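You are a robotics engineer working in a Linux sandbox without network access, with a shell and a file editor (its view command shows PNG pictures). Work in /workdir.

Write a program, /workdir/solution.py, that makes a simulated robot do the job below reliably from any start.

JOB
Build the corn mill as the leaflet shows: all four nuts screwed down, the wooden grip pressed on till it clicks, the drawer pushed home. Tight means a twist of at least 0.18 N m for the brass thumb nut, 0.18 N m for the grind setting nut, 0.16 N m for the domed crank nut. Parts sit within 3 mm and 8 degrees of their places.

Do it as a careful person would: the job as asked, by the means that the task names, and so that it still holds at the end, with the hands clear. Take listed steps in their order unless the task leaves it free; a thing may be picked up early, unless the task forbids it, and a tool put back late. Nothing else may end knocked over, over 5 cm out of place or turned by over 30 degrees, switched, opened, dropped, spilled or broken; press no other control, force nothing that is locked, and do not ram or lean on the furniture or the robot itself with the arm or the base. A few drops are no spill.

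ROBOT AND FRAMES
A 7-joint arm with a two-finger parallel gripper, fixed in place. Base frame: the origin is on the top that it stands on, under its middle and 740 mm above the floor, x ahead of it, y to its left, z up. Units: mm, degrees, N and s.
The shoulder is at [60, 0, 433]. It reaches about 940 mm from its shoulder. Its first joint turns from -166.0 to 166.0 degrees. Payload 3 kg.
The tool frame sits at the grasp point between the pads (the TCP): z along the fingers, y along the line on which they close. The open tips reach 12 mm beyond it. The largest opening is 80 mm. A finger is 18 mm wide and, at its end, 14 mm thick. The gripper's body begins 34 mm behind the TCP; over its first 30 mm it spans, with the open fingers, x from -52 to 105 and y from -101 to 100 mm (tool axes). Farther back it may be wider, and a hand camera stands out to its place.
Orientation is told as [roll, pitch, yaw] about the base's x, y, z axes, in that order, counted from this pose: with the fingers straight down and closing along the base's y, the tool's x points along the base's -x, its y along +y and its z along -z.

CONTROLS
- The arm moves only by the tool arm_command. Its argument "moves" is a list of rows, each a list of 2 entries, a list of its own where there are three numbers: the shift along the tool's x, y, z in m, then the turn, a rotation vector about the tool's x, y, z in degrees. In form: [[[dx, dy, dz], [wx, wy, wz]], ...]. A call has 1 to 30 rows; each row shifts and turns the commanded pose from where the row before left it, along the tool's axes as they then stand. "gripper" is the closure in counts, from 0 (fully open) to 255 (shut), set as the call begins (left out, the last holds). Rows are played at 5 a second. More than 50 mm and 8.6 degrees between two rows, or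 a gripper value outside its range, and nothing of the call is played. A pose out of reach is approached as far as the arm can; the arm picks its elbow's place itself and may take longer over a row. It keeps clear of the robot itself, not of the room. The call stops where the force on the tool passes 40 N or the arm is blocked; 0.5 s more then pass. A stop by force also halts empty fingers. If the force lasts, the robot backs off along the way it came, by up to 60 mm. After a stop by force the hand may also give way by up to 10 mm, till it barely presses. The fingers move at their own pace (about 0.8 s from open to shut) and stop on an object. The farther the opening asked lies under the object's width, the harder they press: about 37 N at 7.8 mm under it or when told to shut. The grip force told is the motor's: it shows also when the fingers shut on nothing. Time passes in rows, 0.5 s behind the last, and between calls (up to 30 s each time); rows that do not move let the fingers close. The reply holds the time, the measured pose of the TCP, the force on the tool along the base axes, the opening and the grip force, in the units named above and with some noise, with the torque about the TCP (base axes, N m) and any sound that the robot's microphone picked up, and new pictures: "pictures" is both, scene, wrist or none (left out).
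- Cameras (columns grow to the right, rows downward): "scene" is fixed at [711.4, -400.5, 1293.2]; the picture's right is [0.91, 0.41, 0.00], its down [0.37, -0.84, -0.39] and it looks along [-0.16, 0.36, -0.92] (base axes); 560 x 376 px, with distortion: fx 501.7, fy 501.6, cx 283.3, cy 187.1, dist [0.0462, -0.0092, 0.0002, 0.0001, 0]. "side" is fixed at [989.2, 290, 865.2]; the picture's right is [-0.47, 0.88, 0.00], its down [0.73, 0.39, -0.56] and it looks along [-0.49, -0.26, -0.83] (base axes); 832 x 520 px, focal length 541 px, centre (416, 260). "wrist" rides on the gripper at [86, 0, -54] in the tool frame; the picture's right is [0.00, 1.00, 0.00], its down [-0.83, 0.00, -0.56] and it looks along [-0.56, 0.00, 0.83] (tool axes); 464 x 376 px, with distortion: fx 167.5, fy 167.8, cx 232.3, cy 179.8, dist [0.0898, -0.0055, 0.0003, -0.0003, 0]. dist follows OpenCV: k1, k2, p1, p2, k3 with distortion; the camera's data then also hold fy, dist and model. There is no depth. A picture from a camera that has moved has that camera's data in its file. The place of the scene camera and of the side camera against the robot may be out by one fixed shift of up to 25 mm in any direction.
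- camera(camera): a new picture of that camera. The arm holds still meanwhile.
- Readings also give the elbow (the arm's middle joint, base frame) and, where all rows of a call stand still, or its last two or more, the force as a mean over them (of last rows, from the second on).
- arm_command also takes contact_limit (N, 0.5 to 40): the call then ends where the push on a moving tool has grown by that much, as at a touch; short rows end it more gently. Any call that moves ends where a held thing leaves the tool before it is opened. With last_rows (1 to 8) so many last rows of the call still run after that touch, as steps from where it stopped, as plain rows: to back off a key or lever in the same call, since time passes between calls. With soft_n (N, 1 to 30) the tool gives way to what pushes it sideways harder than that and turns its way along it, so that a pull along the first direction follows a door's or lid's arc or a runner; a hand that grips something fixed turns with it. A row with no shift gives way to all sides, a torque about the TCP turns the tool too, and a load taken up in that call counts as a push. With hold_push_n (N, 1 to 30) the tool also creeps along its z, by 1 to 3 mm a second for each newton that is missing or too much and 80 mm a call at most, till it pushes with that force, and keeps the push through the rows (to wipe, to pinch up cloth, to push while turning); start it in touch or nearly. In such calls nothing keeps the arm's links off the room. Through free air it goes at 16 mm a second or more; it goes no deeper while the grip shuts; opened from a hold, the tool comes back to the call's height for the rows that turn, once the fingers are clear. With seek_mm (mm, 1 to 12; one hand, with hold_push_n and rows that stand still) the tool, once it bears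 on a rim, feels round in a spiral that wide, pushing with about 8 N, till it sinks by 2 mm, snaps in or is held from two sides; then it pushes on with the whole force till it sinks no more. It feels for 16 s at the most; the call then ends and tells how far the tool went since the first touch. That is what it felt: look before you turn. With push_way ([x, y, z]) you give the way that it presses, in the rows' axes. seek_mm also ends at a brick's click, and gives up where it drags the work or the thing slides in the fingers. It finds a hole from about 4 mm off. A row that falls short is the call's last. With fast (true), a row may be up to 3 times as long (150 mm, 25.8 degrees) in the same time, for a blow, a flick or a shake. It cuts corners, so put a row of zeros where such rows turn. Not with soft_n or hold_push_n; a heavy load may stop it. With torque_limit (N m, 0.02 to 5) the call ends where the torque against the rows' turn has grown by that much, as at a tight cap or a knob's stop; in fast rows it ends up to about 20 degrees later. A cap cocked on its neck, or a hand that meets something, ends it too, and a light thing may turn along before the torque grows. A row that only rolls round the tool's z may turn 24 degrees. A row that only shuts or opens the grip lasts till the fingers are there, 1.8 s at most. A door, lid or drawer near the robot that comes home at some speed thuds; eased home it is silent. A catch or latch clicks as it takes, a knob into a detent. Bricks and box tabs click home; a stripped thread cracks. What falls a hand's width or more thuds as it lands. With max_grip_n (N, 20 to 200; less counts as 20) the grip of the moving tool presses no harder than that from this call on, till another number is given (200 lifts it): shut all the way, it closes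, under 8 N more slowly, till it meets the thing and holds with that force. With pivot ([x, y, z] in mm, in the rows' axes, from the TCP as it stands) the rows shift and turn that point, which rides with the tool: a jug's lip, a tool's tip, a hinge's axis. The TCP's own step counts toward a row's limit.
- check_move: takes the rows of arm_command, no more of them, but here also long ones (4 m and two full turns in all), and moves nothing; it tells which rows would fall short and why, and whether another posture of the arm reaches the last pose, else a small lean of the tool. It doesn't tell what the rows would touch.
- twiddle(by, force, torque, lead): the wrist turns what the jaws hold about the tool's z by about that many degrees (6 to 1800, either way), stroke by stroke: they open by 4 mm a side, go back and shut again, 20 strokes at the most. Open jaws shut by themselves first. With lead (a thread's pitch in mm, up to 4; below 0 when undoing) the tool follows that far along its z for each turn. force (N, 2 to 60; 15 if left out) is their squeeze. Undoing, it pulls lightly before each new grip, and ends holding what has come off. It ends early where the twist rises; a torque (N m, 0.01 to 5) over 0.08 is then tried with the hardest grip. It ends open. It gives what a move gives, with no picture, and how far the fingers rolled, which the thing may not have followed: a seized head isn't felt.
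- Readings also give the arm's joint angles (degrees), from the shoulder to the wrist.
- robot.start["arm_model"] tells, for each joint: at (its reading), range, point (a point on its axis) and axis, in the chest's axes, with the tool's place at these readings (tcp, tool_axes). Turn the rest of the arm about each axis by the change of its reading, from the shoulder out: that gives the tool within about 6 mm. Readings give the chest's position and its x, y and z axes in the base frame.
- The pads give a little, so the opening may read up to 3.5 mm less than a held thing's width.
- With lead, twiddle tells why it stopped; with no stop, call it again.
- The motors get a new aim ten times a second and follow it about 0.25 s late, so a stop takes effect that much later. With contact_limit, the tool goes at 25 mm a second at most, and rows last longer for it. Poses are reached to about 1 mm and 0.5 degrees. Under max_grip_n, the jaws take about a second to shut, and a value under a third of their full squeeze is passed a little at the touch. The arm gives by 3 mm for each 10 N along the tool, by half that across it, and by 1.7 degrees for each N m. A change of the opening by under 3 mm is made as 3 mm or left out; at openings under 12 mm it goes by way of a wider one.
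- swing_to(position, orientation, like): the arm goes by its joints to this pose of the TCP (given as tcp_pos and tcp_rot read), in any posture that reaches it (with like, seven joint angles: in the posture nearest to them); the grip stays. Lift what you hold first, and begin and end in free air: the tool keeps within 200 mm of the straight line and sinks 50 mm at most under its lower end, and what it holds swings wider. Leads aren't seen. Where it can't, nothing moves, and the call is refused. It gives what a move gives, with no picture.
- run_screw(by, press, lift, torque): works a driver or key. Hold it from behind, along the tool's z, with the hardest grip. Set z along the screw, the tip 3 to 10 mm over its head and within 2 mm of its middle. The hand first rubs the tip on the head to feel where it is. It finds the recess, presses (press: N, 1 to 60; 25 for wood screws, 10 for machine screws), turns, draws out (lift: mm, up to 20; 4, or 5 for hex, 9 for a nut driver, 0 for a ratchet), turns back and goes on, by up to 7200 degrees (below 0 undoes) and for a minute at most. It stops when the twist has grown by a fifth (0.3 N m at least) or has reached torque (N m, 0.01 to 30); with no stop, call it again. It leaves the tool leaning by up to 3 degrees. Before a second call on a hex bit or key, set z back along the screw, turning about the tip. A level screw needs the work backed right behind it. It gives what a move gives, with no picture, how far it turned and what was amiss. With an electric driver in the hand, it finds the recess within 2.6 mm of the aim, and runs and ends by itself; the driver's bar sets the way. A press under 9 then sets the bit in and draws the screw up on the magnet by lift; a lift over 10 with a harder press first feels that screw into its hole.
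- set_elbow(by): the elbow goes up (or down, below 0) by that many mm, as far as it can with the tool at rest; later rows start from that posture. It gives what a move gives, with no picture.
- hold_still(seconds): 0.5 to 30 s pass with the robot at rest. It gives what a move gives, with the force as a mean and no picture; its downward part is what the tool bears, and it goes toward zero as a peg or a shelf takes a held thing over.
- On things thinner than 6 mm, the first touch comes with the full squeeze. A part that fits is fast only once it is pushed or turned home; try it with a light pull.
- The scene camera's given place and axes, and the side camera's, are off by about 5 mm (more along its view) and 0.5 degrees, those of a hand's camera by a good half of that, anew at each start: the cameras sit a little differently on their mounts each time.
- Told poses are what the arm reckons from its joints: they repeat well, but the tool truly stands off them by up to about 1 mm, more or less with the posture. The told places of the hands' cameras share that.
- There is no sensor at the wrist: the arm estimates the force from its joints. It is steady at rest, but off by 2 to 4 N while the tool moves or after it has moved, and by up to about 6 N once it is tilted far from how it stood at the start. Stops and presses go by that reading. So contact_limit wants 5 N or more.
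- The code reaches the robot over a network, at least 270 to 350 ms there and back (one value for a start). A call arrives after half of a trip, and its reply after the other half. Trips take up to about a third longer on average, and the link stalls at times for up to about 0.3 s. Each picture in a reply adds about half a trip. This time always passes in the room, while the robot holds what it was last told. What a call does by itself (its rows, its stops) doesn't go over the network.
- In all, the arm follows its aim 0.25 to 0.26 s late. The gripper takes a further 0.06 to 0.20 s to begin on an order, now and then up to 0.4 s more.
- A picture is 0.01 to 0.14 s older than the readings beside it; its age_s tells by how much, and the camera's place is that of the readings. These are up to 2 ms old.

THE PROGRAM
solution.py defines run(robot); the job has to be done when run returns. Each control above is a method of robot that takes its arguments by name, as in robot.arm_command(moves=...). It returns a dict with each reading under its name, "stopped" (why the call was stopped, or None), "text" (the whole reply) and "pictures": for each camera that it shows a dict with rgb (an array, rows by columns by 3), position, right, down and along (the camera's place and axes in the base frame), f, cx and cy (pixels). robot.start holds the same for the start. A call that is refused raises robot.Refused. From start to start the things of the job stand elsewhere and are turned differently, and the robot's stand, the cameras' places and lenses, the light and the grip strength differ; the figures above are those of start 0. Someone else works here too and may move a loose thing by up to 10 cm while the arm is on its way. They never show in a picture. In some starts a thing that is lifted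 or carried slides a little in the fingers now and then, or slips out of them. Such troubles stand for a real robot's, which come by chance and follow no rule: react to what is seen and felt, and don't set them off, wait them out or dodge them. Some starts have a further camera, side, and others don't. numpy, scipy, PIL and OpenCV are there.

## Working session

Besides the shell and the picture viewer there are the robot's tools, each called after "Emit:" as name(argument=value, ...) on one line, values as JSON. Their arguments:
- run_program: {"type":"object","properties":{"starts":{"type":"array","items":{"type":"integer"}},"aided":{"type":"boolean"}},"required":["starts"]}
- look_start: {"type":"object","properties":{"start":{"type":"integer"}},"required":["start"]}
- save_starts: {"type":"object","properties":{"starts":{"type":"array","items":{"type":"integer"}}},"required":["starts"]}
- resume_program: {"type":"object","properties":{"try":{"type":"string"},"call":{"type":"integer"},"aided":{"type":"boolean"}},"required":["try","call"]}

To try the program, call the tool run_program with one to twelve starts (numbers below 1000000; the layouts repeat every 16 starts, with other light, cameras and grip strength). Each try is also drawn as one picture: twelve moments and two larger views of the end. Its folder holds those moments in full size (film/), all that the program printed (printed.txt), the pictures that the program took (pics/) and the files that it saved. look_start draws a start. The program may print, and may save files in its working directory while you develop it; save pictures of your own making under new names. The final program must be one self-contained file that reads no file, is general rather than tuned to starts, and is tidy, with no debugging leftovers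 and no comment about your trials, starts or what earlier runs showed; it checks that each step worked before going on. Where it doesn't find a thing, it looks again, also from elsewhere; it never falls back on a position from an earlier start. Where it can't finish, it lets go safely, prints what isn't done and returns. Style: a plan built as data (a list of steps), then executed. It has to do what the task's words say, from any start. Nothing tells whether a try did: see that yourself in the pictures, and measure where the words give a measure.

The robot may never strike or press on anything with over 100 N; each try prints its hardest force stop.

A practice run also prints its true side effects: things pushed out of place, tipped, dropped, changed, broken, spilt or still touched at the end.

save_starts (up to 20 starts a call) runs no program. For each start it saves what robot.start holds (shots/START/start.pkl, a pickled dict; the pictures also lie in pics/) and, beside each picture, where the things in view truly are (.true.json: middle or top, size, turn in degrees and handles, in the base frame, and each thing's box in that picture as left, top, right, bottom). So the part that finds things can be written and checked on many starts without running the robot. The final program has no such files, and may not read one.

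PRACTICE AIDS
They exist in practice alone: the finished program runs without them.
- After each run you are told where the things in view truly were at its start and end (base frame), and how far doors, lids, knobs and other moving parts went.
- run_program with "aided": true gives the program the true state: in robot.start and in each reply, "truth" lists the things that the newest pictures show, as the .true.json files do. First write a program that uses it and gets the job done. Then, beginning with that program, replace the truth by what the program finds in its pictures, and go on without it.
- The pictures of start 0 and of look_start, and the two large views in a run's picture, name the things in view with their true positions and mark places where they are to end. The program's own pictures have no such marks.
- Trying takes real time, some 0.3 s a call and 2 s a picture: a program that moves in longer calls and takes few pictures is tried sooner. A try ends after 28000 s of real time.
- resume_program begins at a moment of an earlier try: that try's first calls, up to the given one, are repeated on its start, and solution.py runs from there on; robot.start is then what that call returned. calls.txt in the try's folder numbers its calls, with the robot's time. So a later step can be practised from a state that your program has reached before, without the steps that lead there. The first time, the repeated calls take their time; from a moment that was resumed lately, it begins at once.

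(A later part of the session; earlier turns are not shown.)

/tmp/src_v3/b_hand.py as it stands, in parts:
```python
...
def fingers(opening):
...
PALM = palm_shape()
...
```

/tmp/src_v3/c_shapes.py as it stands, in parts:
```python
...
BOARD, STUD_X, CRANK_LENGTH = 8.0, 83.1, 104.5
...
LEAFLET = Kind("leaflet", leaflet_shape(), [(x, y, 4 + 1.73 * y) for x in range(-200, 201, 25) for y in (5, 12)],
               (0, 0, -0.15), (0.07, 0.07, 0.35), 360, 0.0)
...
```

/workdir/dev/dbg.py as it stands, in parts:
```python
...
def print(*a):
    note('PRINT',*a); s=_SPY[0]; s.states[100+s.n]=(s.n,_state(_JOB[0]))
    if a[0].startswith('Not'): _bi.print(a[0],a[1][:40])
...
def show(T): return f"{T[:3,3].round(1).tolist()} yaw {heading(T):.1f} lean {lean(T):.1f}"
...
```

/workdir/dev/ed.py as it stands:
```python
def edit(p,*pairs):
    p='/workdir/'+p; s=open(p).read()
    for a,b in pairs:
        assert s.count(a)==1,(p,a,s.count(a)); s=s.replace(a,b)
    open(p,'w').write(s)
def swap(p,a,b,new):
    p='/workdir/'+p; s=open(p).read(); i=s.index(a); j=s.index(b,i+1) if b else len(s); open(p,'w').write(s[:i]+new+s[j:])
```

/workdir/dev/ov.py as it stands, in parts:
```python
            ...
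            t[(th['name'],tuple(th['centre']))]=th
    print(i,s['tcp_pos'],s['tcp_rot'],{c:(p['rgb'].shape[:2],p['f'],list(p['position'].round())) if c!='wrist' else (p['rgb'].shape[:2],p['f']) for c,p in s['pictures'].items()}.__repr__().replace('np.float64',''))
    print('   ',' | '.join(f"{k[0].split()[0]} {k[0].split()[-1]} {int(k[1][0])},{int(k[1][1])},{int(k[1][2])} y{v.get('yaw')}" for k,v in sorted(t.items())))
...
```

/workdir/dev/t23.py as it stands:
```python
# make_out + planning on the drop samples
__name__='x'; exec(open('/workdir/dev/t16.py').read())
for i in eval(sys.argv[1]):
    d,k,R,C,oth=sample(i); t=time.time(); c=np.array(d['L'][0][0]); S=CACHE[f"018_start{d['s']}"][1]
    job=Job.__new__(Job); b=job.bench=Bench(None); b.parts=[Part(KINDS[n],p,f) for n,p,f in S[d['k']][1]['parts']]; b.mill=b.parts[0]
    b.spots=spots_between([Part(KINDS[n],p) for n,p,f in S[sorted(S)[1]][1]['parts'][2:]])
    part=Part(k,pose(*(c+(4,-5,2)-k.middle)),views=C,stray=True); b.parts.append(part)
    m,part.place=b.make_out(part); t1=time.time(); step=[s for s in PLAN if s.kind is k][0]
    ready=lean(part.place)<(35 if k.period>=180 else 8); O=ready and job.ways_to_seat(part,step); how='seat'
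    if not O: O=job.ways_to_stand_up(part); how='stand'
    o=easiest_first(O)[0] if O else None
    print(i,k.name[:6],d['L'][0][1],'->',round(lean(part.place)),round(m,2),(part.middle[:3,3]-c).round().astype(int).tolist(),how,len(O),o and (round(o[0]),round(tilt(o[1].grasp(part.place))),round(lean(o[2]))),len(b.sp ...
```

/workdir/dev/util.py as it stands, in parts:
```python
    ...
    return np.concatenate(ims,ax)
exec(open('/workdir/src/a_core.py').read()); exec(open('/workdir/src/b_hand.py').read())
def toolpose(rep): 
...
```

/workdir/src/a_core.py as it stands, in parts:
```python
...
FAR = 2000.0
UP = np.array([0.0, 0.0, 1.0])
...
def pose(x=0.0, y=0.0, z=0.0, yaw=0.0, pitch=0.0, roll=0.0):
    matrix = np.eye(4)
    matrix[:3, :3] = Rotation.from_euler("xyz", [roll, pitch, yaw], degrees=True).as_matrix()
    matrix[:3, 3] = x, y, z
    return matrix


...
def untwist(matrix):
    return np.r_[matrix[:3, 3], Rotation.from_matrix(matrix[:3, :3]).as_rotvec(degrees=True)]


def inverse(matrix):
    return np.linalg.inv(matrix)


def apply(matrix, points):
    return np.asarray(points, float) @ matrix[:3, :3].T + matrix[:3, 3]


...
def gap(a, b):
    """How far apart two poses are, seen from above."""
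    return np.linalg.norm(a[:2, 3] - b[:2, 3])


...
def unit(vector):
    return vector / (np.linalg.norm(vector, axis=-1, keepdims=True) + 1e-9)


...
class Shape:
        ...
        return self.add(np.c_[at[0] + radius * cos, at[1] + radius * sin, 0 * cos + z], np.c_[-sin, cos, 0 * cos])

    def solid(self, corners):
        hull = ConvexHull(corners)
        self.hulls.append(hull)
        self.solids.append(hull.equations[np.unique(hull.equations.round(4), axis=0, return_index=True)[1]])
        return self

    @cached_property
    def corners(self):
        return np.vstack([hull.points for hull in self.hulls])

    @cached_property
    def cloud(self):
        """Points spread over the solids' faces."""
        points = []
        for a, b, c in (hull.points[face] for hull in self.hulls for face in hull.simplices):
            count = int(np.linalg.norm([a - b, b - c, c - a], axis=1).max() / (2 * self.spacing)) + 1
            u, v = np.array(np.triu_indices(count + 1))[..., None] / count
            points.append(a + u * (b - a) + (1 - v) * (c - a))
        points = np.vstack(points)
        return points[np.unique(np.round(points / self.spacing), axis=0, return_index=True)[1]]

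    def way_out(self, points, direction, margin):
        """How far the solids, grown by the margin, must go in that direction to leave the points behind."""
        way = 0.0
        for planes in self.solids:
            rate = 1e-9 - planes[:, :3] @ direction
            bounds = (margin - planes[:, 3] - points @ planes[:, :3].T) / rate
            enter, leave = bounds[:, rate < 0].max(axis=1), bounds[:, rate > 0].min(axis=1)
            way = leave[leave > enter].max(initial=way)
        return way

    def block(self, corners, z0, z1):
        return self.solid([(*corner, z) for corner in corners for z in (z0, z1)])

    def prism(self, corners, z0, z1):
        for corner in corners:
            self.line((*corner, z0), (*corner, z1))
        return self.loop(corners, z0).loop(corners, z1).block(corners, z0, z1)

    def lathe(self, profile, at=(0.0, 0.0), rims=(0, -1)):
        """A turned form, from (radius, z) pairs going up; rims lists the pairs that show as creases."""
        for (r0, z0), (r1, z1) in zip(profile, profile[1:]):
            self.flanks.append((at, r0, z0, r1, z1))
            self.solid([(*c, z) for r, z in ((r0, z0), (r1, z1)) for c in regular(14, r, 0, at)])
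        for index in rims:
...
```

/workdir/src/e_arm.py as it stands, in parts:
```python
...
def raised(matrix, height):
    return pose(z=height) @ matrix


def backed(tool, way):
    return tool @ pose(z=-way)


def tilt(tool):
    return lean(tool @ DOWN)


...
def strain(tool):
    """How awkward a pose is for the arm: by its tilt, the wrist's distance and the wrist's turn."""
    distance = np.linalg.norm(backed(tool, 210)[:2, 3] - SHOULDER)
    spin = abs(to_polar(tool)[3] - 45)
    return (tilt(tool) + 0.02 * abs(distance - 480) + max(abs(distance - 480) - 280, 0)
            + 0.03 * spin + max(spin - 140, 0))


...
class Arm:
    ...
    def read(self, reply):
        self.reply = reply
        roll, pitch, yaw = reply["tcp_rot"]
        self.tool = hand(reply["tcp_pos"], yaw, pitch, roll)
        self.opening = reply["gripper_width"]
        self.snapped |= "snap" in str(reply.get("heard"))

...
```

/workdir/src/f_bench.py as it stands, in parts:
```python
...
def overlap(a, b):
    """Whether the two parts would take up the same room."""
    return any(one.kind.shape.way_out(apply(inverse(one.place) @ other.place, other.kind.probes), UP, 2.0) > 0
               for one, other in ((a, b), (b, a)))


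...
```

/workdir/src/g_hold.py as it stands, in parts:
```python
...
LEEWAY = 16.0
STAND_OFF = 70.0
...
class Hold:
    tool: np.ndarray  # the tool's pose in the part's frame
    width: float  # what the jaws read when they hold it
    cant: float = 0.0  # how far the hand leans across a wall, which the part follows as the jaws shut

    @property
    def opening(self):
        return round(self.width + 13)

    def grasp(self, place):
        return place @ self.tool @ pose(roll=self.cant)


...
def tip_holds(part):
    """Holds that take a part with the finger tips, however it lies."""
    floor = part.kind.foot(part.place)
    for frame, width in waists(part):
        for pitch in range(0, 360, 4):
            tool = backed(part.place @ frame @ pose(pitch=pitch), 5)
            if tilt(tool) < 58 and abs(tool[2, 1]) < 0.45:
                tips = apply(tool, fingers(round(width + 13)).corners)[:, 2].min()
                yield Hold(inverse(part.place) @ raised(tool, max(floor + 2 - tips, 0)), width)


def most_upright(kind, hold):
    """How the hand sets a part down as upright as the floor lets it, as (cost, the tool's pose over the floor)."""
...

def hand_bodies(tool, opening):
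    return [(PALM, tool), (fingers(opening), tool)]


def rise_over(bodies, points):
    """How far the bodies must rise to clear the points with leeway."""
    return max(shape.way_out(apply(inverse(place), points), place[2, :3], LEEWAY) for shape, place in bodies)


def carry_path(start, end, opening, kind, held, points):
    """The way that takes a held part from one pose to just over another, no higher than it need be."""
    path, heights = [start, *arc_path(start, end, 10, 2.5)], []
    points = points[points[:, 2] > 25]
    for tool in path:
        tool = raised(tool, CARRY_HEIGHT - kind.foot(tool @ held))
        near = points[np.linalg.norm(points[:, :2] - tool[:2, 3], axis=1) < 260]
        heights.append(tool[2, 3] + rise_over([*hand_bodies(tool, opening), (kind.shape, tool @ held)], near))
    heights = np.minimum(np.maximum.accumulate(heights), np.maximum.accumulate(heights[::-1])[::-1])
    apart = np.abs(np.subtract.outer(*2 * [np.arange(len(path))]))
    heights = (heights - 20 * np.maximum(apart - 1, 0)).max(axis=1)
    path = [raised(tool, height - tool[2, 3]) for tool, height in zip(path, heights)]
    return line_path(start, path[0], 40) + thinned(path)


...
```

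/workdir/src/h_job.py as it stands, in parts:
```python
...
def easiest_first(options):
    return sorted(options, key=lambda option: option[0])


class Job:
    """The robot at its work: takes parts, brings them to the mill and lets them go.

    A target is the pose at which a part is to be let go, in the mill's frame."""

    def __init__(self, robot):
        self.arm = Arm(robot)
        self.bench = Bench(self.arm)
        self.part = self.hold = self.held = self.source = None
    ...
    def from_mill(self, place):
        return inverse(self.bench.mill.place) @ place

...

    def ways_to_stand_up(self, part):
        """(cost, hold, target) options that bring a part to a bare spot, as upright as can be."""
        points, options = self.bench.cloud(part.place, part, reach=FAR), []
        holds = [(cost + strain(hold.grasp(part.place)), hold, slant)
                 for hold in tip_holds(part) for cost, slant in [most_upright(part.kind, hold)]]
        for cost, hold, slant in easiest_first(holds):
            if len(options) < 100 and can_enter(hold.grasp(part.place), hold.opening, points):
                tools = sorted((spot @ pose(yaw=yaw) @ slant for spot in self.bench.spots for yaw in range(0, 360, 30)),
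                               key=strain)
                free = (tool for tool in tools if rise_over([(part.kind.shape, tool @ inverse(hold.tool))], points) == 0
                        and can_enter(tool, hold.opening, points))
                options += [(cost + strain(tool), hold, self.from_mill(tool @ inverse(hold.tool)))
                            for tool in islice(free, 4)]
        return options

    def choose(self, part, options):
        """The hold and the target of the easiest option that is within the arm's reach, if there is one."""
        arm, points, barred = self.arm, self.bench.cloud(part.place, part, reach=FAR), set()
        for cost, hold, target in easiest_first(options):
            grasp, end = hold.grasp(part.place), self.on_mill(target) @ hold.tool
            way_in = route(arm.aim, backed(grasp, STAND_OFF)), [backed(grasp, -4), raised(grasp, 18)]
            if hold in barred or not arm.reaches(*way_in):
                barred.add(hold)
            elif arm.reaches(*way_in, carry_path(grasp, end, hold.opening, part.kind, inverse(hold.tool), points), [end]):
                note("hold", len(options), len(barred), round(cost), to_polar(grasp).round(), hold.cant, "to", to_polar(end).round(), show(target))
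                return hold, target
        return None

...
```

```bash
cd /workdir && python3 - <<'E'
import sys; sys.path.insert(0,'/workdir/dev'); from ed import *
swap('src/a_core.py','    @cached_property\n    def cloud','    def block(','''    @cached_property
    def cloud(self):
        """Points spread over the solids' faces: closely on small solids, loosely on large ones."""
        clouds = []
        for hull in self.hulls:
            spacing, points = np.clip(np.sqrt(hull.area) / 45, 2.5, 9), []
            for a, b, c in hull.points[hull.simplices]:
                count = int(np.linalg.norm([a - b, b - c, c - a], axis=1).max() / spacing) + 1
                u, v = np.array(np.triu_indices(count + 1))[..., None] / count
                points.extend(a + u * (b - a) + (1 - v) * (c - a))
            points = np.array(points)
            points = points[np.argsort(-np.abs((points - points.mean(axis=0)) / np.ptp(points, axis=0)).sum(axis=1))]
            clouds.append(points[np.unique(np.round(points / spacing), axis=0, return_index=True)[1]])
        return np.vstack(clouds)

    def way_out(self, place, points, direction, margin):
        """How far the solids at that place, grown by the margin, must go in a direction to leave the points behind."""
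        across = unit(np.cross(direction, (1.0, 0.1, 0.0)))
        axes = np.array([across, np.cross(direction, across), direction])
        own, theirs = axes @ apply(place, self.corners).T, axes @ points.T
        near = (theirs > own.min(axis=1)[:, None] - 1.5 * margin).all(axis=0)
        near &= (theirs < own.max(axis=1)[:, None] + 1.5 * margin)[:2].all(axis=0)
        points, way = apply(inverse(place), points[near]), 0.0
        for planes in self.solids if near.any() else ():
            rate = 1e-9 - planes[:, :3] @ (direction @ place[:3, :3])
            bounds = (margin - planes[:, 3:] - planes[:, :3] @ points.T) / rate[:, None]
            enter, leave = bounds[rate < 0].max(axis=0), bounds[rate > 0].min(axis=0)
            way = leave[leave > enter].max(initial=way)
        return way

''')
edit('src/f_bench.py',("one.kind.shape.way_out(apply(inverse(one.place) @ other.place, other.kind.probes), UP, 2.0)","one.kind.shape.way_out(one.place, apply(other.place, other.kind.probes), UP, 2.0)"))
swap('src/g_hold.py','def way_out(','def hand_bodies(','''def way_out(tool, opening, points, direction, margin=3.0):
    """How far the hand must go in that direction to be clear of the points."""
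    return max(PALM.way_out(tool, points, direction, margin), fingers(opening).way_out(tool, points, direction, margin / 3))


def can_enter(tool, opening, points, margin=3.0):
    """Whether the hand can come down to its stand-off, and go in from there."""
    return (apply(tool, PALM.corners)[:, 2].min() > BOARD + margin
            and way_out(tool, opening, points, -tool[:3, 2], margin) == 0
            and way_out(backed(tool, STAND_OFF), opening, points, UP) == 0)


''')
edit('src/g_hold.py',("shape.way_out(apply(inverse(place), points), place[2, :3], LEEWAY)","shape.way_out(place, points, UP, LEEWAY)"),
('''        near = points[np.linalg.norm(points[:, :2] - tool[:2, 3], axis=1) < 260]
''',''),("(kind.shape, tool @ held)], near))","(kind.shape, tool @ held)], points))"),("    points = points[points[:, 2] > 25]\n",""),
('''as the jaws shut

    @property
    def opening(self):
        return round(self.width + 13)
''','''as the jaws shut
    margin: float = 3.0  # how much room the hand leaves round itself

    @property
    def opening(self):
        return round(self.width + 7 + 2 * self.margin)
'''),
('''    """Holds that take a part with the finger tips, however it lies."""''','''    """Holds that take a part with the finger tips however it lies; some leave no room to spare, for tight corners."""'''),
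('''            tool = backed(part.place @ frame @ pose(pitch=pitch), 5)
            if tilt(tool) < 58 and abs(tool[2, 1]) < 0.45:
                tips = apply(tool, fingers(round(width + 13)).corners)[:, 2].min()
                yield Hold(inverse(part.place) @ raised(tool, max(floor + 2 - tips, 0)), width)
''','''            tool = backed(part.place @ frame @ pose(pitch=pitch), 5)
            if tilt(tool) < 58 and abs(tool[2, 1]) < 0.45:
                tool = raised(tool, max(floor + 2 - apply(tool, fingers(round(width + 13)).corners)[:, 2].min(), 0))
                yield Hold(inverse(part.place) @ tool, width)
                yield Hold(inverse(part.place) @ raised(tool, 2), width, margin=0)
'''))
swap('src/h_job.py','    def ways_to_stand_up(','    def choose(','''    def ways_to_stand_up(self, part):
        """(cost, hold, target) options that bring a part to a bare spot, as upright as can be."""
        kind, points, options = part.kind, self.bench.cloud(part.place, part, reach=FAR), []
        holds = [(cost + strain(hold.grasp(part.place)) - 25 * hold.margin, hold, slant)
                 for hold in tip_holds(part) for cost, slant in [most_upright(kind, hold)]]
        fitting = ((cost, hold, slant) for cost, hold, slant in easiest_first(holds)
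                   if can_enter(hold.grasp(part.place), hold.opening, points, hold.margin))
        for cost, hold, slant in spread_out(fitting):
            tools = sorted((spot @ pose(yaw=yaw) @ slant for spot in self.bench.spots for yaw in range(0, 360, 45)),
                           key=strain)
            free = (tool for tool in tools if kind.shape.way_out(tool @ inverse(hold.tool), points, UP, 8) == 0
                    and can_enter(tool, hold.opening, points))
            options += [(cost + strain(tool), hold, self.from_mill(tool @ inverse(hold.tool))) for tool in islice(free, 3)]
        return options

''')
edit('src/h_job.py',('''class Job:''','''def spread_out(options, count=16):
    """The first options whose holds differ from each other by 10 degrees or more."""
    kept = []
    for option in options:
        if all(np.linalg.norm(untwist(inverse(other[1].tool) @ option[1].tool)[3:]) > 10 for other in kept):
            kept.append(option)
        if len(kept) == count:
            break
    return kept


class Job:'''))
E
cd dev; (timeout 550 python3 t23.py "[1,2,3,6,8,10,11,12,15,16,17,18,19,20]" > /tmp/a.txt 2>&1 & timeout 550 python3 t23.py "[25,34,36,37,39,40,41,42,43,44,45,46]" >/tmp/b.txt 2>&1; wait; cat /tmp/a.txt /tmp/b.txt | sed 's/np.float64//g; s/\.0\b//g; s/, /,/g')
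```

```text
1 spring 0 -> 0 0.67 [-1,-1,0] seat 76 (11,0,0) 16 4+0s
2 ring b 90 -> 90 0.71 [0,0,-2] stand 39 (75,58,5) 16 4+1s
3 cone b 10 -> 10 0.65 [-1,0,-1] stand 48 (26,16,3) 16 5+1s
6 spring 180 -> 0 0.87 [0,0,0] stand 30 (46,32,5) 16 4+1s
8 cone b 99 -> 99 0.61 [0,-1,-2] stand 48 (264,21,36) 16 5+1s
10 spring 90 -> 87 0.59 [0,2,5] stand 24 (78,56,5) 16 5+1s
11 ring b 26 -> 26 0.76 [0,0,-1] stand 48 (-14,25,4) 16 4+1s
12 cone b 22 -> 22 0.63 [0,1,0] stand 48 (-20,14,5) 16 6+1s
15 spring 0 -> 0 0.83 [0,-1,0] seat 18 (40,15,0) 16 5+0s
16 cone b 99 -> 99 0.75 [1,0,-2] stand 48 (186,42,12) 16 4+1s
17 crank 92 -> 89 0.68 [-1,-1,0] stand 12 (384,24,62) 16 16+0s
18 wooden 0 -> 0 0.71 [0,0,1] stand 0 None 16 4+1s
19 thumb  90 -> 94 0.62 [1,-1,1] stand 39 (153,33,13) 16 4+1s
20 grind  180 -> 179 0.62 [0,-1,-2] stand 48 (519,57,70) 16 4+1s
25 thumb  0 -> 0 0.8 [0,0,0] stand 3 (126,24,3) 16 4+2s
34 domed  90 -> 90 0.72 [0,0,-3] stand 0 None 16 4+0s
36 thumb  0 -> 0 0.87 [0,0,0] seat 134 (4,0,0) 16 3+0s
37 grind  18 -> 18 0.51 [1,0,0] stand 6 (82,26,3) 14 5+1s
39 domed  153 -> 153 0.66 [-1,-1,-3] stand 48 (664,27,98) 14 4+2s
40 wooden 0 -> 0 0.87 [0,0,1] seat 126 (6,0,0) 14 3+0s
41 thumb  0 -> 0 0.7 [-1,0,0] seat 24 (5,0,0) 14 4+0s
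42 spring 0 -> 0 0.74 [0,0,0] seat 58 (10,0,0) 9 4+0s
43 ring b 0 -> 0 0.58 [-1,0,0] seat 16 (119,0,0) 9 3+0s
44 cone b 60 -> 60 0.69 [0,0,1] stand 6 (373,43,32) 9 2+1s
45 crank 6 -> 8 0.66 [0,0,-2] stand 0 None 9 10+0s
46 wooden 76 -> 73 0.52 [0,0,0] stand 45 (191,22,5) 9 3+1s
```

```bash
cd /workdir/dev && cat > /tmp/x.py <<'E'
import sys
exec(open('/workdir/dev/t23.py').read())
print([(p.kind.name[:5],show(job.from_mill(p.place))) for p in b.parts if gap(p.place,part.place)<130 or p.kind is LEAFLET])
pts=b.cloud(part.place,part); H=list(tip_holds(part)); print(len(H),sum(can_enter(h.grasp(part.place),h.opening,pts,h.margin) for h in H))
E
python3 /tmp/x.py "[18]"; python3 /tmp/x.py "[45]"; cd .. && python3 dev/mk.py by='{0:list(range(19)),1:[0,1,2,3,4,5,1.0],9:[0,6,7,8,11,1.0],12:[0,13,14,15,16,17,18,1.0],5:[0,3,4,5,6,1.0],14:[0,6,7,9,13,14,1.0]}'
```

```text
18 wooden 0 -> 0 0.71 [0, 0, 1] stand 0 None 16 5+1s
[('body', '[0.0, 0.0, 0.0] yaw -0.0 lean 0.0'), ('leafl', '[-58.7, 103.6, 0.0] yaw 2.6 lean 0.0'), ('woode', '[75.2, 90.7, 0.0] yaw -164.3 lean 0.0')]
1392 0
45 crank 6 -> 8 0.66 [0, 0, -2] stand 0 None 9 10+0s
[('leafl', '[35.4, 110.3, 0.0] yaw -6.3 lean 0.0'), ('crank', '[65.6, -144.1, -0.2] yaw 41.3 lean 7.7')]
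348 0Traceback (most recent call last):
  File "/workdir/dev/mk.py", line 17, in <module>
    open('/workdir/solution.py','w').write(s); exec(s,{'__name__':'x'} if False else sys.modules['__main__'].__dict__); print(len(s.splitlines()),'lines'); subprocess.run('date')
                                                                                                                        ~~~~~^^^^^^^^^^^^^^^^^^^^^^^^^^^^^
  File "<string>", line 1726, in print
AttributeError: 'NoneType' object has no attribute 'n'
```

Emit:
run_program(starts=[0,1,9,12,5,14], aided=true)

```text
start 0: the program ran to its end; ended at 535 s after 244 calls; force stops 0; side effects: none; picture: runs/019_start0/film.png
truly, at the start (base frame, mm): corn mill body middle [528.0, -86.0, 96.0], turned -165.0 degrees; meal drawer middle [835.0, 38.0, 31.0], turned -177.0 degrees; burr spring middle [332.0, -8.0, 16.0], turned -176.0 degrees; ring burr middle [709.0, 55.0, 20.0], turned -177.0 degrees; cone burr middle [341.0, -122.0, 35.0], turned -176.0 degrees; mill hopper middle [787.0, -96.0, 35.0], turned -177.0 degrees; mill crank middle [254.0, 51.0, 32.0], turned -176.0 degrees; brass thumb nut middle [262.0, -13.0, 16.0], turned -176.0 degrees; brass thumb nut middle [193.0, -19.0, 16.0], turned -176.0 degrees; grind setting nut middle [271.0, -118.0, 16.0], turned -176.0 degrees; domed crank nut middle [713.0, -15.0, 19.0], turned -177.0 degrees; wooden crank grip middle [201.0, -123.0, 27.0], turned -176.0 degrees
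truly, at the end (base frame, mm): corn mill body middle [528.0, -86.0, 96.0], turned -165.0 degrees; meal drawer middle [524.0, -70.0, 35.0], turned -165.0 degrees; burr spring middle [529.0, -90.0, 88.0], turned -160.0 degrees; ring burr middle [529.0, -91.0, 92.0], turned -165.0 degrees; cone burr middle [529.0, -91.0, 123.0], turned -161.0 degrees; mill hopper middle [528.0, -91.0, 125.0], turned -165.0 degrees; mill crank middle [254.0, 51.0, 32.0], turned -176.0 degrees; brass thumb nut middle [449.0, -112.0, 117.0], turned 162.0 degrees; brass thumb nut middle [609.0, -70.0, 123.0], turned 176.0 degrees; grind setting nut middle [271.0, -118.0, 16.0], turned -176.0 degrees; domed crank nut middle [713.0, -15.0, 19.0], turned -177.0 degrees; wooden crank grip middle [201.0, -123.0, 27.0], turned -176.0 degrees; corn mill leaflet middle [580.0, -315.0, 133.0], turned 180.0 degrees; mill hopper board middle [784.0, -26.0, 7.0], turned -177.0 degrees
Not done: screw the second thumb nut down; set the

start 1: the program ran to its end; ended at 747 s after 305 calls; force stops 0; side effects: none; picture: runs/019_start1/film.png
truly, at the start (base frame, mm): corn mill body middle [603.0, -89.0, 96.0], turned -169.0 degrees; meal drawer middle [919.0, 18.0, 31.0], turned -180.0 degrees; burr spring middle [415.0, 3.0, 16.0], turned -179.0 degrees; ring burr middle [794.0, 40.0, 20.0], turned -180.0 degrees; cone burr middle [418.0, -111.0, 35.0], turned -179.0 degrees; mill hopper middle [864.0, -114.0, 35.0], turned -180.0 degrees; mill crank middle [340.0, 67.0, 32.0], turned -179.0 degrees; brass thumb nut middle [345.0, 2.0, 16.0], turned -179.0 degrees; brass thumb nut middle [275.0, 0.0, 16.0], turned -179.0 degrees; grind setting nut middle [348.0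, -103.0, 16.0], turned -179.0 degrees; domed crank nut middle [794.0, -30.0, 19.0], turned -180.0 degrees; wooden crank grip middle [278.0, -105.0, 27.0], turned -179.0 degrees; corn mill leaflet middle [567.0, -315.0, 133.0], turned -178.0 degrees; green hose middle [127.0, -303.0, 12.0]; green hose plug middle [142.0, -165.0, 16.0], turned -75.0 degrees; green hose plug middle [104.0, -166.0, 16.0], turned -98.0 degrees
truly, at the end (base frame, mm): corn mill body middle [603.0, -89.0, 96.0], turned -169.0 degrees; meal drawer middle [600.0, -73.0, 35.0], turned -169.0 degrees; burr spring middle [604.0, -94.0, 88.0], turned -126.0 degrees; ring burr middle [603.0, -94.0, 92.0], turned -110.0 degrees; cone burr middle [603.0, -93.0, 123.0], turned 43.0 degrees; mill hopper middle [864.0, -114.0, 35.0], turned -180.0 degrees; mill crank middle [340.0, 67.0, 32.0], turned -179.0 degrees; brass thumb nut middle [345.0, 2.0, 16.0], turned -179.0 degrees; brass thumb nut middle [275.0, 0.0, 16.0], turned -179.0 degrees; grind setting nut middle [348.0, -103.0, 16.0], turned -179.0 degrees; domed crank nut middle [794.0, -30.0, 19.0], turned -180.0 degrees; wooden crank grip middle [278.0, -105.0, 27.0], turned -179.0 degrees; corn mill leaflet middle [567.0, -315.0, 133.0], turned -178.0 degrees; mill crank board middle [346.0, -33.0, 9.0], turned -179.0 degrees

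start 9: the program ran to its end; ended at 926 s after 389 calls; force stops 3, the hardest at 54 N; side effects: none; picture: runs/019_start9/film.png
truly, at the start (base frame, mm): corn mill body middle [582.0, -116.0, 96.0], turned -171.0 degrees; meal drawer middle [910.0, -29.0, 31.0], turned 176.0 degrees; burr spring middle [411.0, -22.0, 16.0], turned 179.0 degrees; ring burr middle [787.0, 3.0, 20.0], turned 176.0 degrees; cone burr middle [410.0, -137.0, 35.0], turned 179.0 degrees; mill hopper middle [846.0, -157.0, 35.0], turned 176.0 degrees; mill crank middle [339.0, 44.0, 32.0], turned 179.0 degrees; brass thumb nut middle [341.0, -21.0, 16.0], turned 179.0 degrees; brass thumb nut middle [271.0, -20.0, 16.0], turned 179.0 degrees; grind setting nut middle [340.0, -126.0, 16.0], turned 179.0 degrees; domed crank nut middle [782.0, -67.0, 19.0], turned 176.0 degrees; wooden crank grip middle [270.0, -125.0, 27.0], turned 179.0 degrees; corn mill leaflet middle [556.0, -363.0, 133.0], turned 174.0 degrees; mill crank board middle [341.0, -56.0, 9.0], turned 179.0 degrees
truly, at the end (base frame, mm): corn mill body middle [581.0, -115.0, 96.0], turned -172.0 degrees; meal drawer middle [910.0, -29.0, 31.0], turned 176.0 degrees; burr spring middle [411.0, -22.0, 16.0], turned 179.0 degrees; ring burr middle [787.0, 3.0, 20.0], turned 176.0 degrees; cone burr middle [410.0, -137.0, 35.0], turned 179.0 degrees; mill hopper middle [582.0, -120.0, 125.0], turned -171.0 degrees; mill crank middle [339.0, 44.0, 32.0], turned 179.0 degrees; brass thumb nut middle [500.0, -132.0, 117.0], turned 157.0 degrees; brass thumb nut middle [271.0, -20.0, 16.0], turned 179.0 degrees; grind setting nut middle [582.0, -120.0, 166.0], turned 36.0 degrees; domed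 crank nut middle [782.0, -67.0, 19.0], turned 176.0 degrees; wooden crank grip middle [270.0, -125.0, 27.0], turned 179.0 degrees; corn mill leaflet middle [556.0, -363.0, 133.0], turned 174.0 degrees; mill crank board middle [341.0, -56.0, 9.0], turned 179.0 degrees

start 12: the program ran to its end; ended at 1053 s after 419 calls; force stops 0; side effects: none; picture: runs/019_start12/film.png
truly, at the start (base frame, mm): corn mill body middle [262.0, -520.0, 96.0], turned 147.0 degrees; meal drawer middle [552.0, -688.0, 31.0], turned 131.0 degrees; burr spring middle [205.0, -327.0, 16.0], turned 132.0 degrees; ring burr middle [488.0, -578.0, 20.0], turned 131.0 degrees; cone burr middle [119.0, -403.0, 35.0], turned 132.0 degrees; mill hopper middle [417.0, -733.0, 35.0], turned 131.0 degrees; mill crank middle [205.0, -229.0, 32.0], turned 132.0 degrees; brass thumb nut middle [158.0, -274.0, 16.0], turned 132.0 degrees; brass thumb nut middle [112.0, -222.0, 16.0], turned 132.0 degrees; grind setting nut middle [80.0, -344.0, 16.0], turned 132.0 degrees; domed crank nut middle [435.0, -624.0, 19.0], turned 131.0 degrees; wooden crank grip middle [33.0, -292.0, 27.0], turned 132.0 degrees; green hose middle [-215.0, -304.0, 12.0]; corn mill leaflet middle [112.0, -713.0, 133.0], turned 127.0 degrees
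truly, at the end (base frame, mm): corn mill body middle [262.0, -520.0, 96.0], turned 147.0 degrees; meal drawer middle [552.0, -688.0, 31.0], turned 131.0 degrees; burr spring middle [205.0, -327.0, 16.0], turned 132.0 degrees; ring burr middle [488.0, -578.0, 20.0], turned 131.0 degrees; cone burr middle [119.0, -403.0, 35.0], turned 132.0 degrees; mill hopper middle [417.0, -733.0, 35.0], turned 131.0 degrees; mill crank middle [232.0, -567.0, 182.0], turned -123.0 degrees; brass thumb nut middle [158.0, -274.0, 16.0], turned 132.0 degrees; brass thumb nut middle [112.0, -222.0, 16.0], turned 132.0 degrees; grind setting nut middle [80.0, -344.0, 16.0], turned 132.0 degrees; domed crank nut middle [260.0, -524.0, 189.0], turned 104.0 degrees; wooden crank grip middle [164.0, -585.0, 13.0], turned -49.0 degrees; corn mill leaflet middle [111.0, -713.0, 133.0], turned 127.0 degrees; mill crank board middle [132.0, -298.0, 9.0], turned 132.0 degrees
Not done: set the grip on the crank's pin; press t

start 5: the program ran to its end; ended at 681 s after 262 calls; force stops 0; side effects: none; picture: runs/019_start5/film.png
truly, at the start (base frame, mm): corn mill body middle [574.0, -125.0, 96.0], turned -177.0 degrees; meal drawer middle [907.0, 13.0, 31.0], turned -177.0 degrees; burr spring middle [412.0, -17.0, 16.0], turned 180.0 degrees; ring burr middle [781.0, 30.0, 20.0], turned -177.0 degrees; cone burr middle [412.0, -132.0, 35.0], turned 180.0 degrees; mill hopper middle [859.0, -121.0, 35.0], turned -177.0 degrees; mill crank middle [339.0, 49.0, 32.0], turned 180.0 degrees; brass thumb nut middle [342.0, -16.0, 16.0], turned 180.0 degrees; brass thumb nut middle [272.0, -16.0, 16.0], turned 180.0 degrees; grind setting nut middle [342.0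, -121.0, 16.0], turned 180.0 degrees; domed crank nut middle [785.0, -40.0, 19.0], turned -177.0 degrees; wooden crank grip middle [272.0, -121.0, 27.0], turned 180.0 degrees; mill crank board middle [342.0, -51.0, 9.0], turned 180.0 degrees; corn mill leaflet middle [549.0, -349.0, 133.0], turned 180.0 degrees
truly, at the end (base frame, mm): corn mill body middle [574.0, -125.0, 96.0], turned -177.0 degrees; meal drawer middle [907.0, 13.0, 31.0], turned -177.0 degrees; burr spring middle [563.0, -140.0, 88.0], turned 33.0 degrees; ring burr middle [781.0, 30.0, 20.0], turned -177.0 degrees; cone burr middle [412.0, -132.0, 35.0], turned 180.0 degrees; mill hopper middle [859.0, -121.0, 35.0], turned -177.0 degrees; mill crank middle [339.0, 49.0, 32.0], turned 180.0 degrees; brass thumb nut middle [342.0, -16.0, 16.0], turned 180.0 degrees; brass thumb nut middle [272.0, -16.0, 16.0], turned 180.0 degrees; grind setting nut middle [342.0, -121.0, 16.0], turned 180.0 degrees; domed crank nut middle [785.0, -40.0, 19.0], turned -177.0 degrees; wooden crank grip middle [272.0, -121.0, 27.0], turned 180.0 degrees; mill crank board middle [342.0, -51.0, 9.0], turned 180.0 degrees; corn mill leaflet middle [549.0, -349.0, 133.0], turned 180.0 degrees; green hose plug middle [136.0, -169.0, 16.0], turned -75.0 degrees
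Not done: put the spring on the spindle; put the r

start 14: the program ran to its end; ended at 837 s after 305 calls; force stops 0; side effects: none; picture: runs/019_start14/film.png
truly, at the start (base frame, mm): corn mill body middle [555.0, -104.0, 96.0], turned 180.0 degrees; meal drawer middle [883.0, 20.0, 31.0], turned 180.0 degrees; burr spring middle [374.0, -27.0, 16.0], turned -175.0 degrees; ring burr middle [758.0, 43.0, 20.0], turned 180.0 degrees; cone burr middle [384.0, -142.0, 35.0], turned -175.0 degrees; mill hopper middle [828.0, -112.0, 35.0], turned 180.0 degrees; mill crank middle [296.0, 32.0, 32.0], turned -175.0 degrees; brass thumb nut middle [305.0, -33.0, 16.0], turned -175.0 degrees; brass thumb nut middle [235.0, -38.0, 16.0], turned -175.0 degrees; grind setting nut middle [313.0, -137.0, 16.0], turned -175.0 degrees; domed crank nut middle [758.0, -27.0, 19.0], turned 180.0 degrees; wooden crank grip middle [243.0, -143.0, 27.0], turned -175.0 degrees; corn mill leaflet middle [559.0, -334.0, 133.0], turned -176.0 degrees; green hose middle [103.0, -349.0, 12.0]; green hose plug middle [110.0, -210.0, 16.0], turned -71.0 degrees; green hose plug middle [72.0, -213.0, 16.0], turned -95.0 degrees
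truly, at the end (base frame, mm): corn mill body middle [555.0, -104.0, 96.0], turned 180.0 degrees; meal drawer middle [895.0, 54.0, 31.0], turned 177.0 degrees; burr spring middle [374.0, -27.0, 16.0], turned -175.0 degrees; ring burr middle [758.0, 43.0, 20.0], turned 180.0 degrees; cone burr middle [384.0, -142.0, 35.0], turned -175.0 degrees; mill hopper middle [555.0, -109.0, 125.0], turned 0.0 degrees; mill crank middle [296.0, 32.0, 32.0], turned -175.0 degrees; brass thumb nut middle [443.0, -105.0, 10.0], turned 173.0 degrees; brass thumb nut middle [235.0, -38.0, 16.0], turned -175.0 degrees; grind setting nut middle [313.0, -137.0, 16.0], turned -175.0 degrees; domed crank nut middle [757.0, -28.0, 19.0], turned -179.0 degrees; wooden crank grip middle [243.0, -143.0, 27.0], turned -175.0 degrees; corn mill leaflet middle [559.0, -334.0, 133.0], turned -176.0 degrees
Not done: set the first thumb nut on its stud; set
```

```bash
cd /workdir && ls && wc -l src/*.py && cat dev/g.sh && cat dev/mk.py && cat dev/dbg.py
```

```text
dev
pics
runs
shots
solution.py
src
start0
  330 src/a_core.py
   25 src/b_hand.py
  146 src/c_shapes.py
   62 src/d_fit.py
  141 src/d_gfind.py
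  183 src/e_arm.py
  233 src/f_bench.py
  126 src/g_hold.py
  230 src/h_job.py
  241 src/i_steps.py
 1717 total
#!/bin/bash
# g.sh run [from-step]
awk -v s="== ${2:-1} " 'index($0,s)==1{p=1} p' /workdir/runs/$1/log.txt | grep -E '^(==|make out|rummage|run down|hold|sight|held|in hand|bring|slid|pushed|lower|seek|seat|swing|turning|tight|pressed|PRINT|[A-Z][a-z]+|     > [^e])' | cut -c1-${3:-170} | uniq -c | sed 's/^ *1 //'
# mk.py [steps=0,1,2] [resume=RUN:STEP] [extra=file] | final
import sys,glob,re,pickle,base64,subprocess
a=dict((x.split('=',1)+[''])[:2] for x in sys.argv[1:])
s=''.join(open(f).read() for f in sorted(glob.glob('/workdir/src/*.py')))
if 'final' in a:
    s=re.sub(r'(?m)^\s*?(note|probe|begin)\(.*\n','',s) if False else ''.join(l for l in s.splitlines(True) if not re.match(r'\s*(note|probe|begin)\(',l))
else:
    s+=open('/workdir/dev/dbg.py').read()
    if 'steps' in a: s+=f"STEPS={list(eval(a['steps']))}\n"
    if 'resume' in a:
        run,i=a['resume'].split(':'); n,st=pickle.load(open(f'/workdir/runs/{run}/states.pkl','rb'))[int(i)]
        st=dict(mount=st['mount'].tolist(),parts=[(p[0],p[1].tolist(),*p[2:]) for p in st['parts']])
        s+=f"RESUME={base64.b64encode(pickle.dumps(st))!r}\n"; print('resume at call',n,'(+ replayed calls)')
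    if 'by' in a: s+="BY_START="+repr({tuple(pickle.load(open(f'/workdir/shots/{k}/start.pkl','rb'))['tcp_pos']):list(v) for k,v in eval(a['by']).items()})+"\n"
    if 'drop' in a: s+=f"DROP_P={a['drop']}\nSEED={a.get('seed',0)}\n"
    if 'extra' in a: s+=open('/workdir/dev/'+a['extra']).read()
open('/workdir/solution.py','w').write(s); exec(s,{'__name__':'x'} if False else sys.modules['__main__'].__dict__); print(len(s.splitlines()),'lines'); subprocess.run('date')


# ---- dev only
import pickle as _pk, builtins as _bi, time as _time, traceback as _tb, base64 as _b64
_LOG=[]; _SPY=[None]; _JOB=[]
def note(*a):
    _LOG.append(' '.join(str(x.tolist() if isinstance(x,np.ndarray) else x) for x in a).replace(', ',','))
def print(*a):
    note('PRINT',*a); s=_SPY[0]; s.states[100+s.n]=(s.n,_state(_JOB[0]))
    if a[0].startswith('Not'): _bi.print(a[0],a[1][:40])
class Spy:
    def __init__(s,robot):
        s.r=robot; s.start=robot.start; s.Refused=robot.Refused; s.log=[]; s.n=0; s.tag=''; s.truth=[]; s.last=robot.start; s.see(robot.start); s.states={}; s.log.append(('start',robot.start))
    def see(s,rep):
        for t in rep.get('truth') or []:
            old=[o for o in s.truth if o['name']==t['name']]
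            if 'thumb' in t['name']:
                old=sorted(old,key=lambda o:np.linalg.norm(np.subtract(o['centre'],t['centre'])))
                old=old[:1] if old and np.linalg.norm(np.subtract(old[0]['centre'],t['centre']))<12 else []
            s.truth=[o for o in s.truth if not any(o is x for x in old)]+[dict(t,n=s.n)]
    def __getattr__(s,name):
        def f(**k):
            try: rep=getattr(s.r,name)(**k)
            except s.Refused as e: s.n+=1; note(f'#{s.n} {name} REFUSED',str(e)[:200]); s.log.append((s.tag,{})); raise
            s.n+=1; s.see(rep)
            opts=' '.join(f'{a}={np.round(b,2).tolist() if isinstance(b,list) else b}' for a,b in k.items() if a!='moves')
            if 'tcp_pos' in rep:
                s.last=rep
                note(f"#{s.n} {name[:3]}{len(k.get('moves',[]))} {opts} t{rep['time_s']:.0f} p{rep['tcp_pos']} r{rep['tcp_rot']} F{rep['wrist_force']} M{rep['moment'][2]} w{rep['gripper_width']} g{rep['grasp_force']} j7 {rep['joint angles'][6]:.0f} ez{rep['elbow'][2]:.0f}"+_near(rep))
            else: note(f"#{s.n} {name} {opts}")
            known=('time_s','tcp_pos','tcp_rot','wrist_force','moment','gripper_width','grasp_force','joint','elbow','chest','stops so','taken','mean force')
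            for l in rep['text'].split('\n'):
                if l and not l.startswith(known): note('     >',l[:200])
            s.log.append((s.tag,rep)); return rep
        return f
    def save(s): _pk.dump(s.log,open('log.pkl','wb')); _pk.dump(s.states,open('states.pkl','wb')); open('log.txt','w').write('\n'.join(_LOG)+'\n')
def show(T): return f"{T[:3,3].round(1).tolist()} yaw {heading(T):.1f} lean {lean(T):.1f}"
def change(A,B): return untwist(inverse(A)@B).round(1).tolist()
TRUE={'body':('corn mill body',(0,5)),'drawer':('meal drawer',(0,-44.5)),'spring':('burr spring',(0,0)),'ring burr':('ring burr',(0,0)),'cone burr':('cone burr',(0,0)),'hopper':('mill hopper',(0,0)),'thumb nut':('brass thumb nut',(0,0)),'grind nut':('grind setting nut',(0,0)),'crank':('mill crank',(-51.3,0)),'domed nut':('domed crank nut',(0,0)),'wooden grip':('wooden crank grip',(0,0))}
def versus(part):
    s=_SPY[0]; n,off=TRUE[part.kind.name]
    T=[(pose(*t['centre'][:2],t['foot_top_z'][0],t['yaw'])@pose(*off),t) for t in (s.truth if s else []) if t['name']==n]
    if not T: return 'at '+show(part.place)
    P,t=min(T,key=lambda p:np.linalg.norm(p[0][:3,3]-part.place[:3,3])); d=P[:3,3]-part.place[:3,3]
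    return f"TRUE{'' if t['n']==s.n else '(old)'}{d.round(1).tolist()}" + (f" y{wrap(heading(P)-heading(part.place),part.kind.period):.0f}" if part.kind.period else '') + (f" tilt{t['tilt']}" if t['tilt'] else '')
import random as _rn
DROPS={}; DROP_P=0; _RND=[]; _DROPPED={}
def probe(job,path):
    s=_SPY[0]; arm=job.arm
    if not _RND: _RND.append(_rn.Random(int(abs(s.start['tcp_pos'][1])*10)+SEED))
    rnd=_RND[0]
    if _DROPPED.get(s.tag) or rnd.random()>=DROP_P: _DROPPED[s.tag]=1; return
    _DROPPED[s.tag]=1; k=rnd.randrange(0,max(len(path)-2,1))
    if k and not arm.follow(path[:k]): return
    arm.follow(path[k:k+4],gripper=closure(job.hold.width+20)); arm.jaws(0)
    note('DROPPED',job.part.kind.name,k,len(path),(path[min(k+1,len(path)-1)]@job.held)[:3,3].round())
SEED=0
def _state(job):
    b=job.bench; return dict(mount=b.mount,parts=[(p.kind.name,p.place,p.fitted) for p in b.parts if not p.lost])
def begin(job,step):
    _JOB[:]=[job]; s=_SPY[0]; s.tag=step.name; i=_FULL.index(step); s.states[i]=(s.n,_state(job)); note(f'== {i} {step.name} cpu{_time.process_time():.0f}')
    if job.bench.mill is None and RESUME:
        st=_pk.loads(_b64.b64decode(RESUME)); b=job.bench; b.mount=np.array(st['mount']); K={k.name:k for k in (*KIT,BODY,LEAFLET)}
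        b.parts=[Part(K[n],np.array(p),f) for n,p,f in st['parts']]; b.mill=b.parts[0]
_run=run; _FULL=list(PLAN); RESUME=None; STEPS=None
def run(robot):
    s=_SPY[0]=Spy(robot); _pick_steps(robot)
    if STEPS is not None: PLAN[:]=[_FULL[i] for i in STEPS]
    try: _run(s); s.states[99]=(s.n,_state(_JOB[0]))
    except Exception as e:
        note(_tb.format_exc()); _bi.print('!',s.tag,repr(e)[:150])
        try: s.camera(camera='wrist')
        except Exception: pass
    finally: s.save()
BY_START={}
def _pick_steps(robot):
    global STEPS,DROP_P
    for k,v in BY_START.items():
        if np.allclose(k,robot.start['tcp_pos'],atol=1.0):
            STEPS=[x for x in v if isinstance(x,int)]; DROP_P=([x for x in v if isinstance(x,float)]+[DROP_P])[0]

def _near(rep):
    T=[t for t in rep.get('truth') or [] if t['name'] in [v[0] for v in TRUE.values()] and t['name']!='corn mill body']
    if not T or not any(k in _SPY[0].tag for k in ('screw','straight','press')): return ''
    n=TRUE[{'thumb':'thumb nut','grind':'grind nut','domed':'domed nut','straight':'domed nut','press':'wooden grip'}[[k for k in ('thumb','grind','domed','straight','press') if k in _SPY[0].tag][0]]][0]
    C=[t for t in T if t['name']=='mill crank' and t['centre'][2]>100]; T=[t for t in T if t['name']==n]
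    if not T: return ''
    t=min(T,key=lambda t:np.linalg.norm(np.subtract(t['centre'],rep['tcp_pos'])))
    return f" N z{t['foot_top_z'][0]:.0f} y{t['yaw']:.0f}"+(f" C y{C[0]['yaw']:.0f} t{C[0]['tilt']}" if C else '')
```

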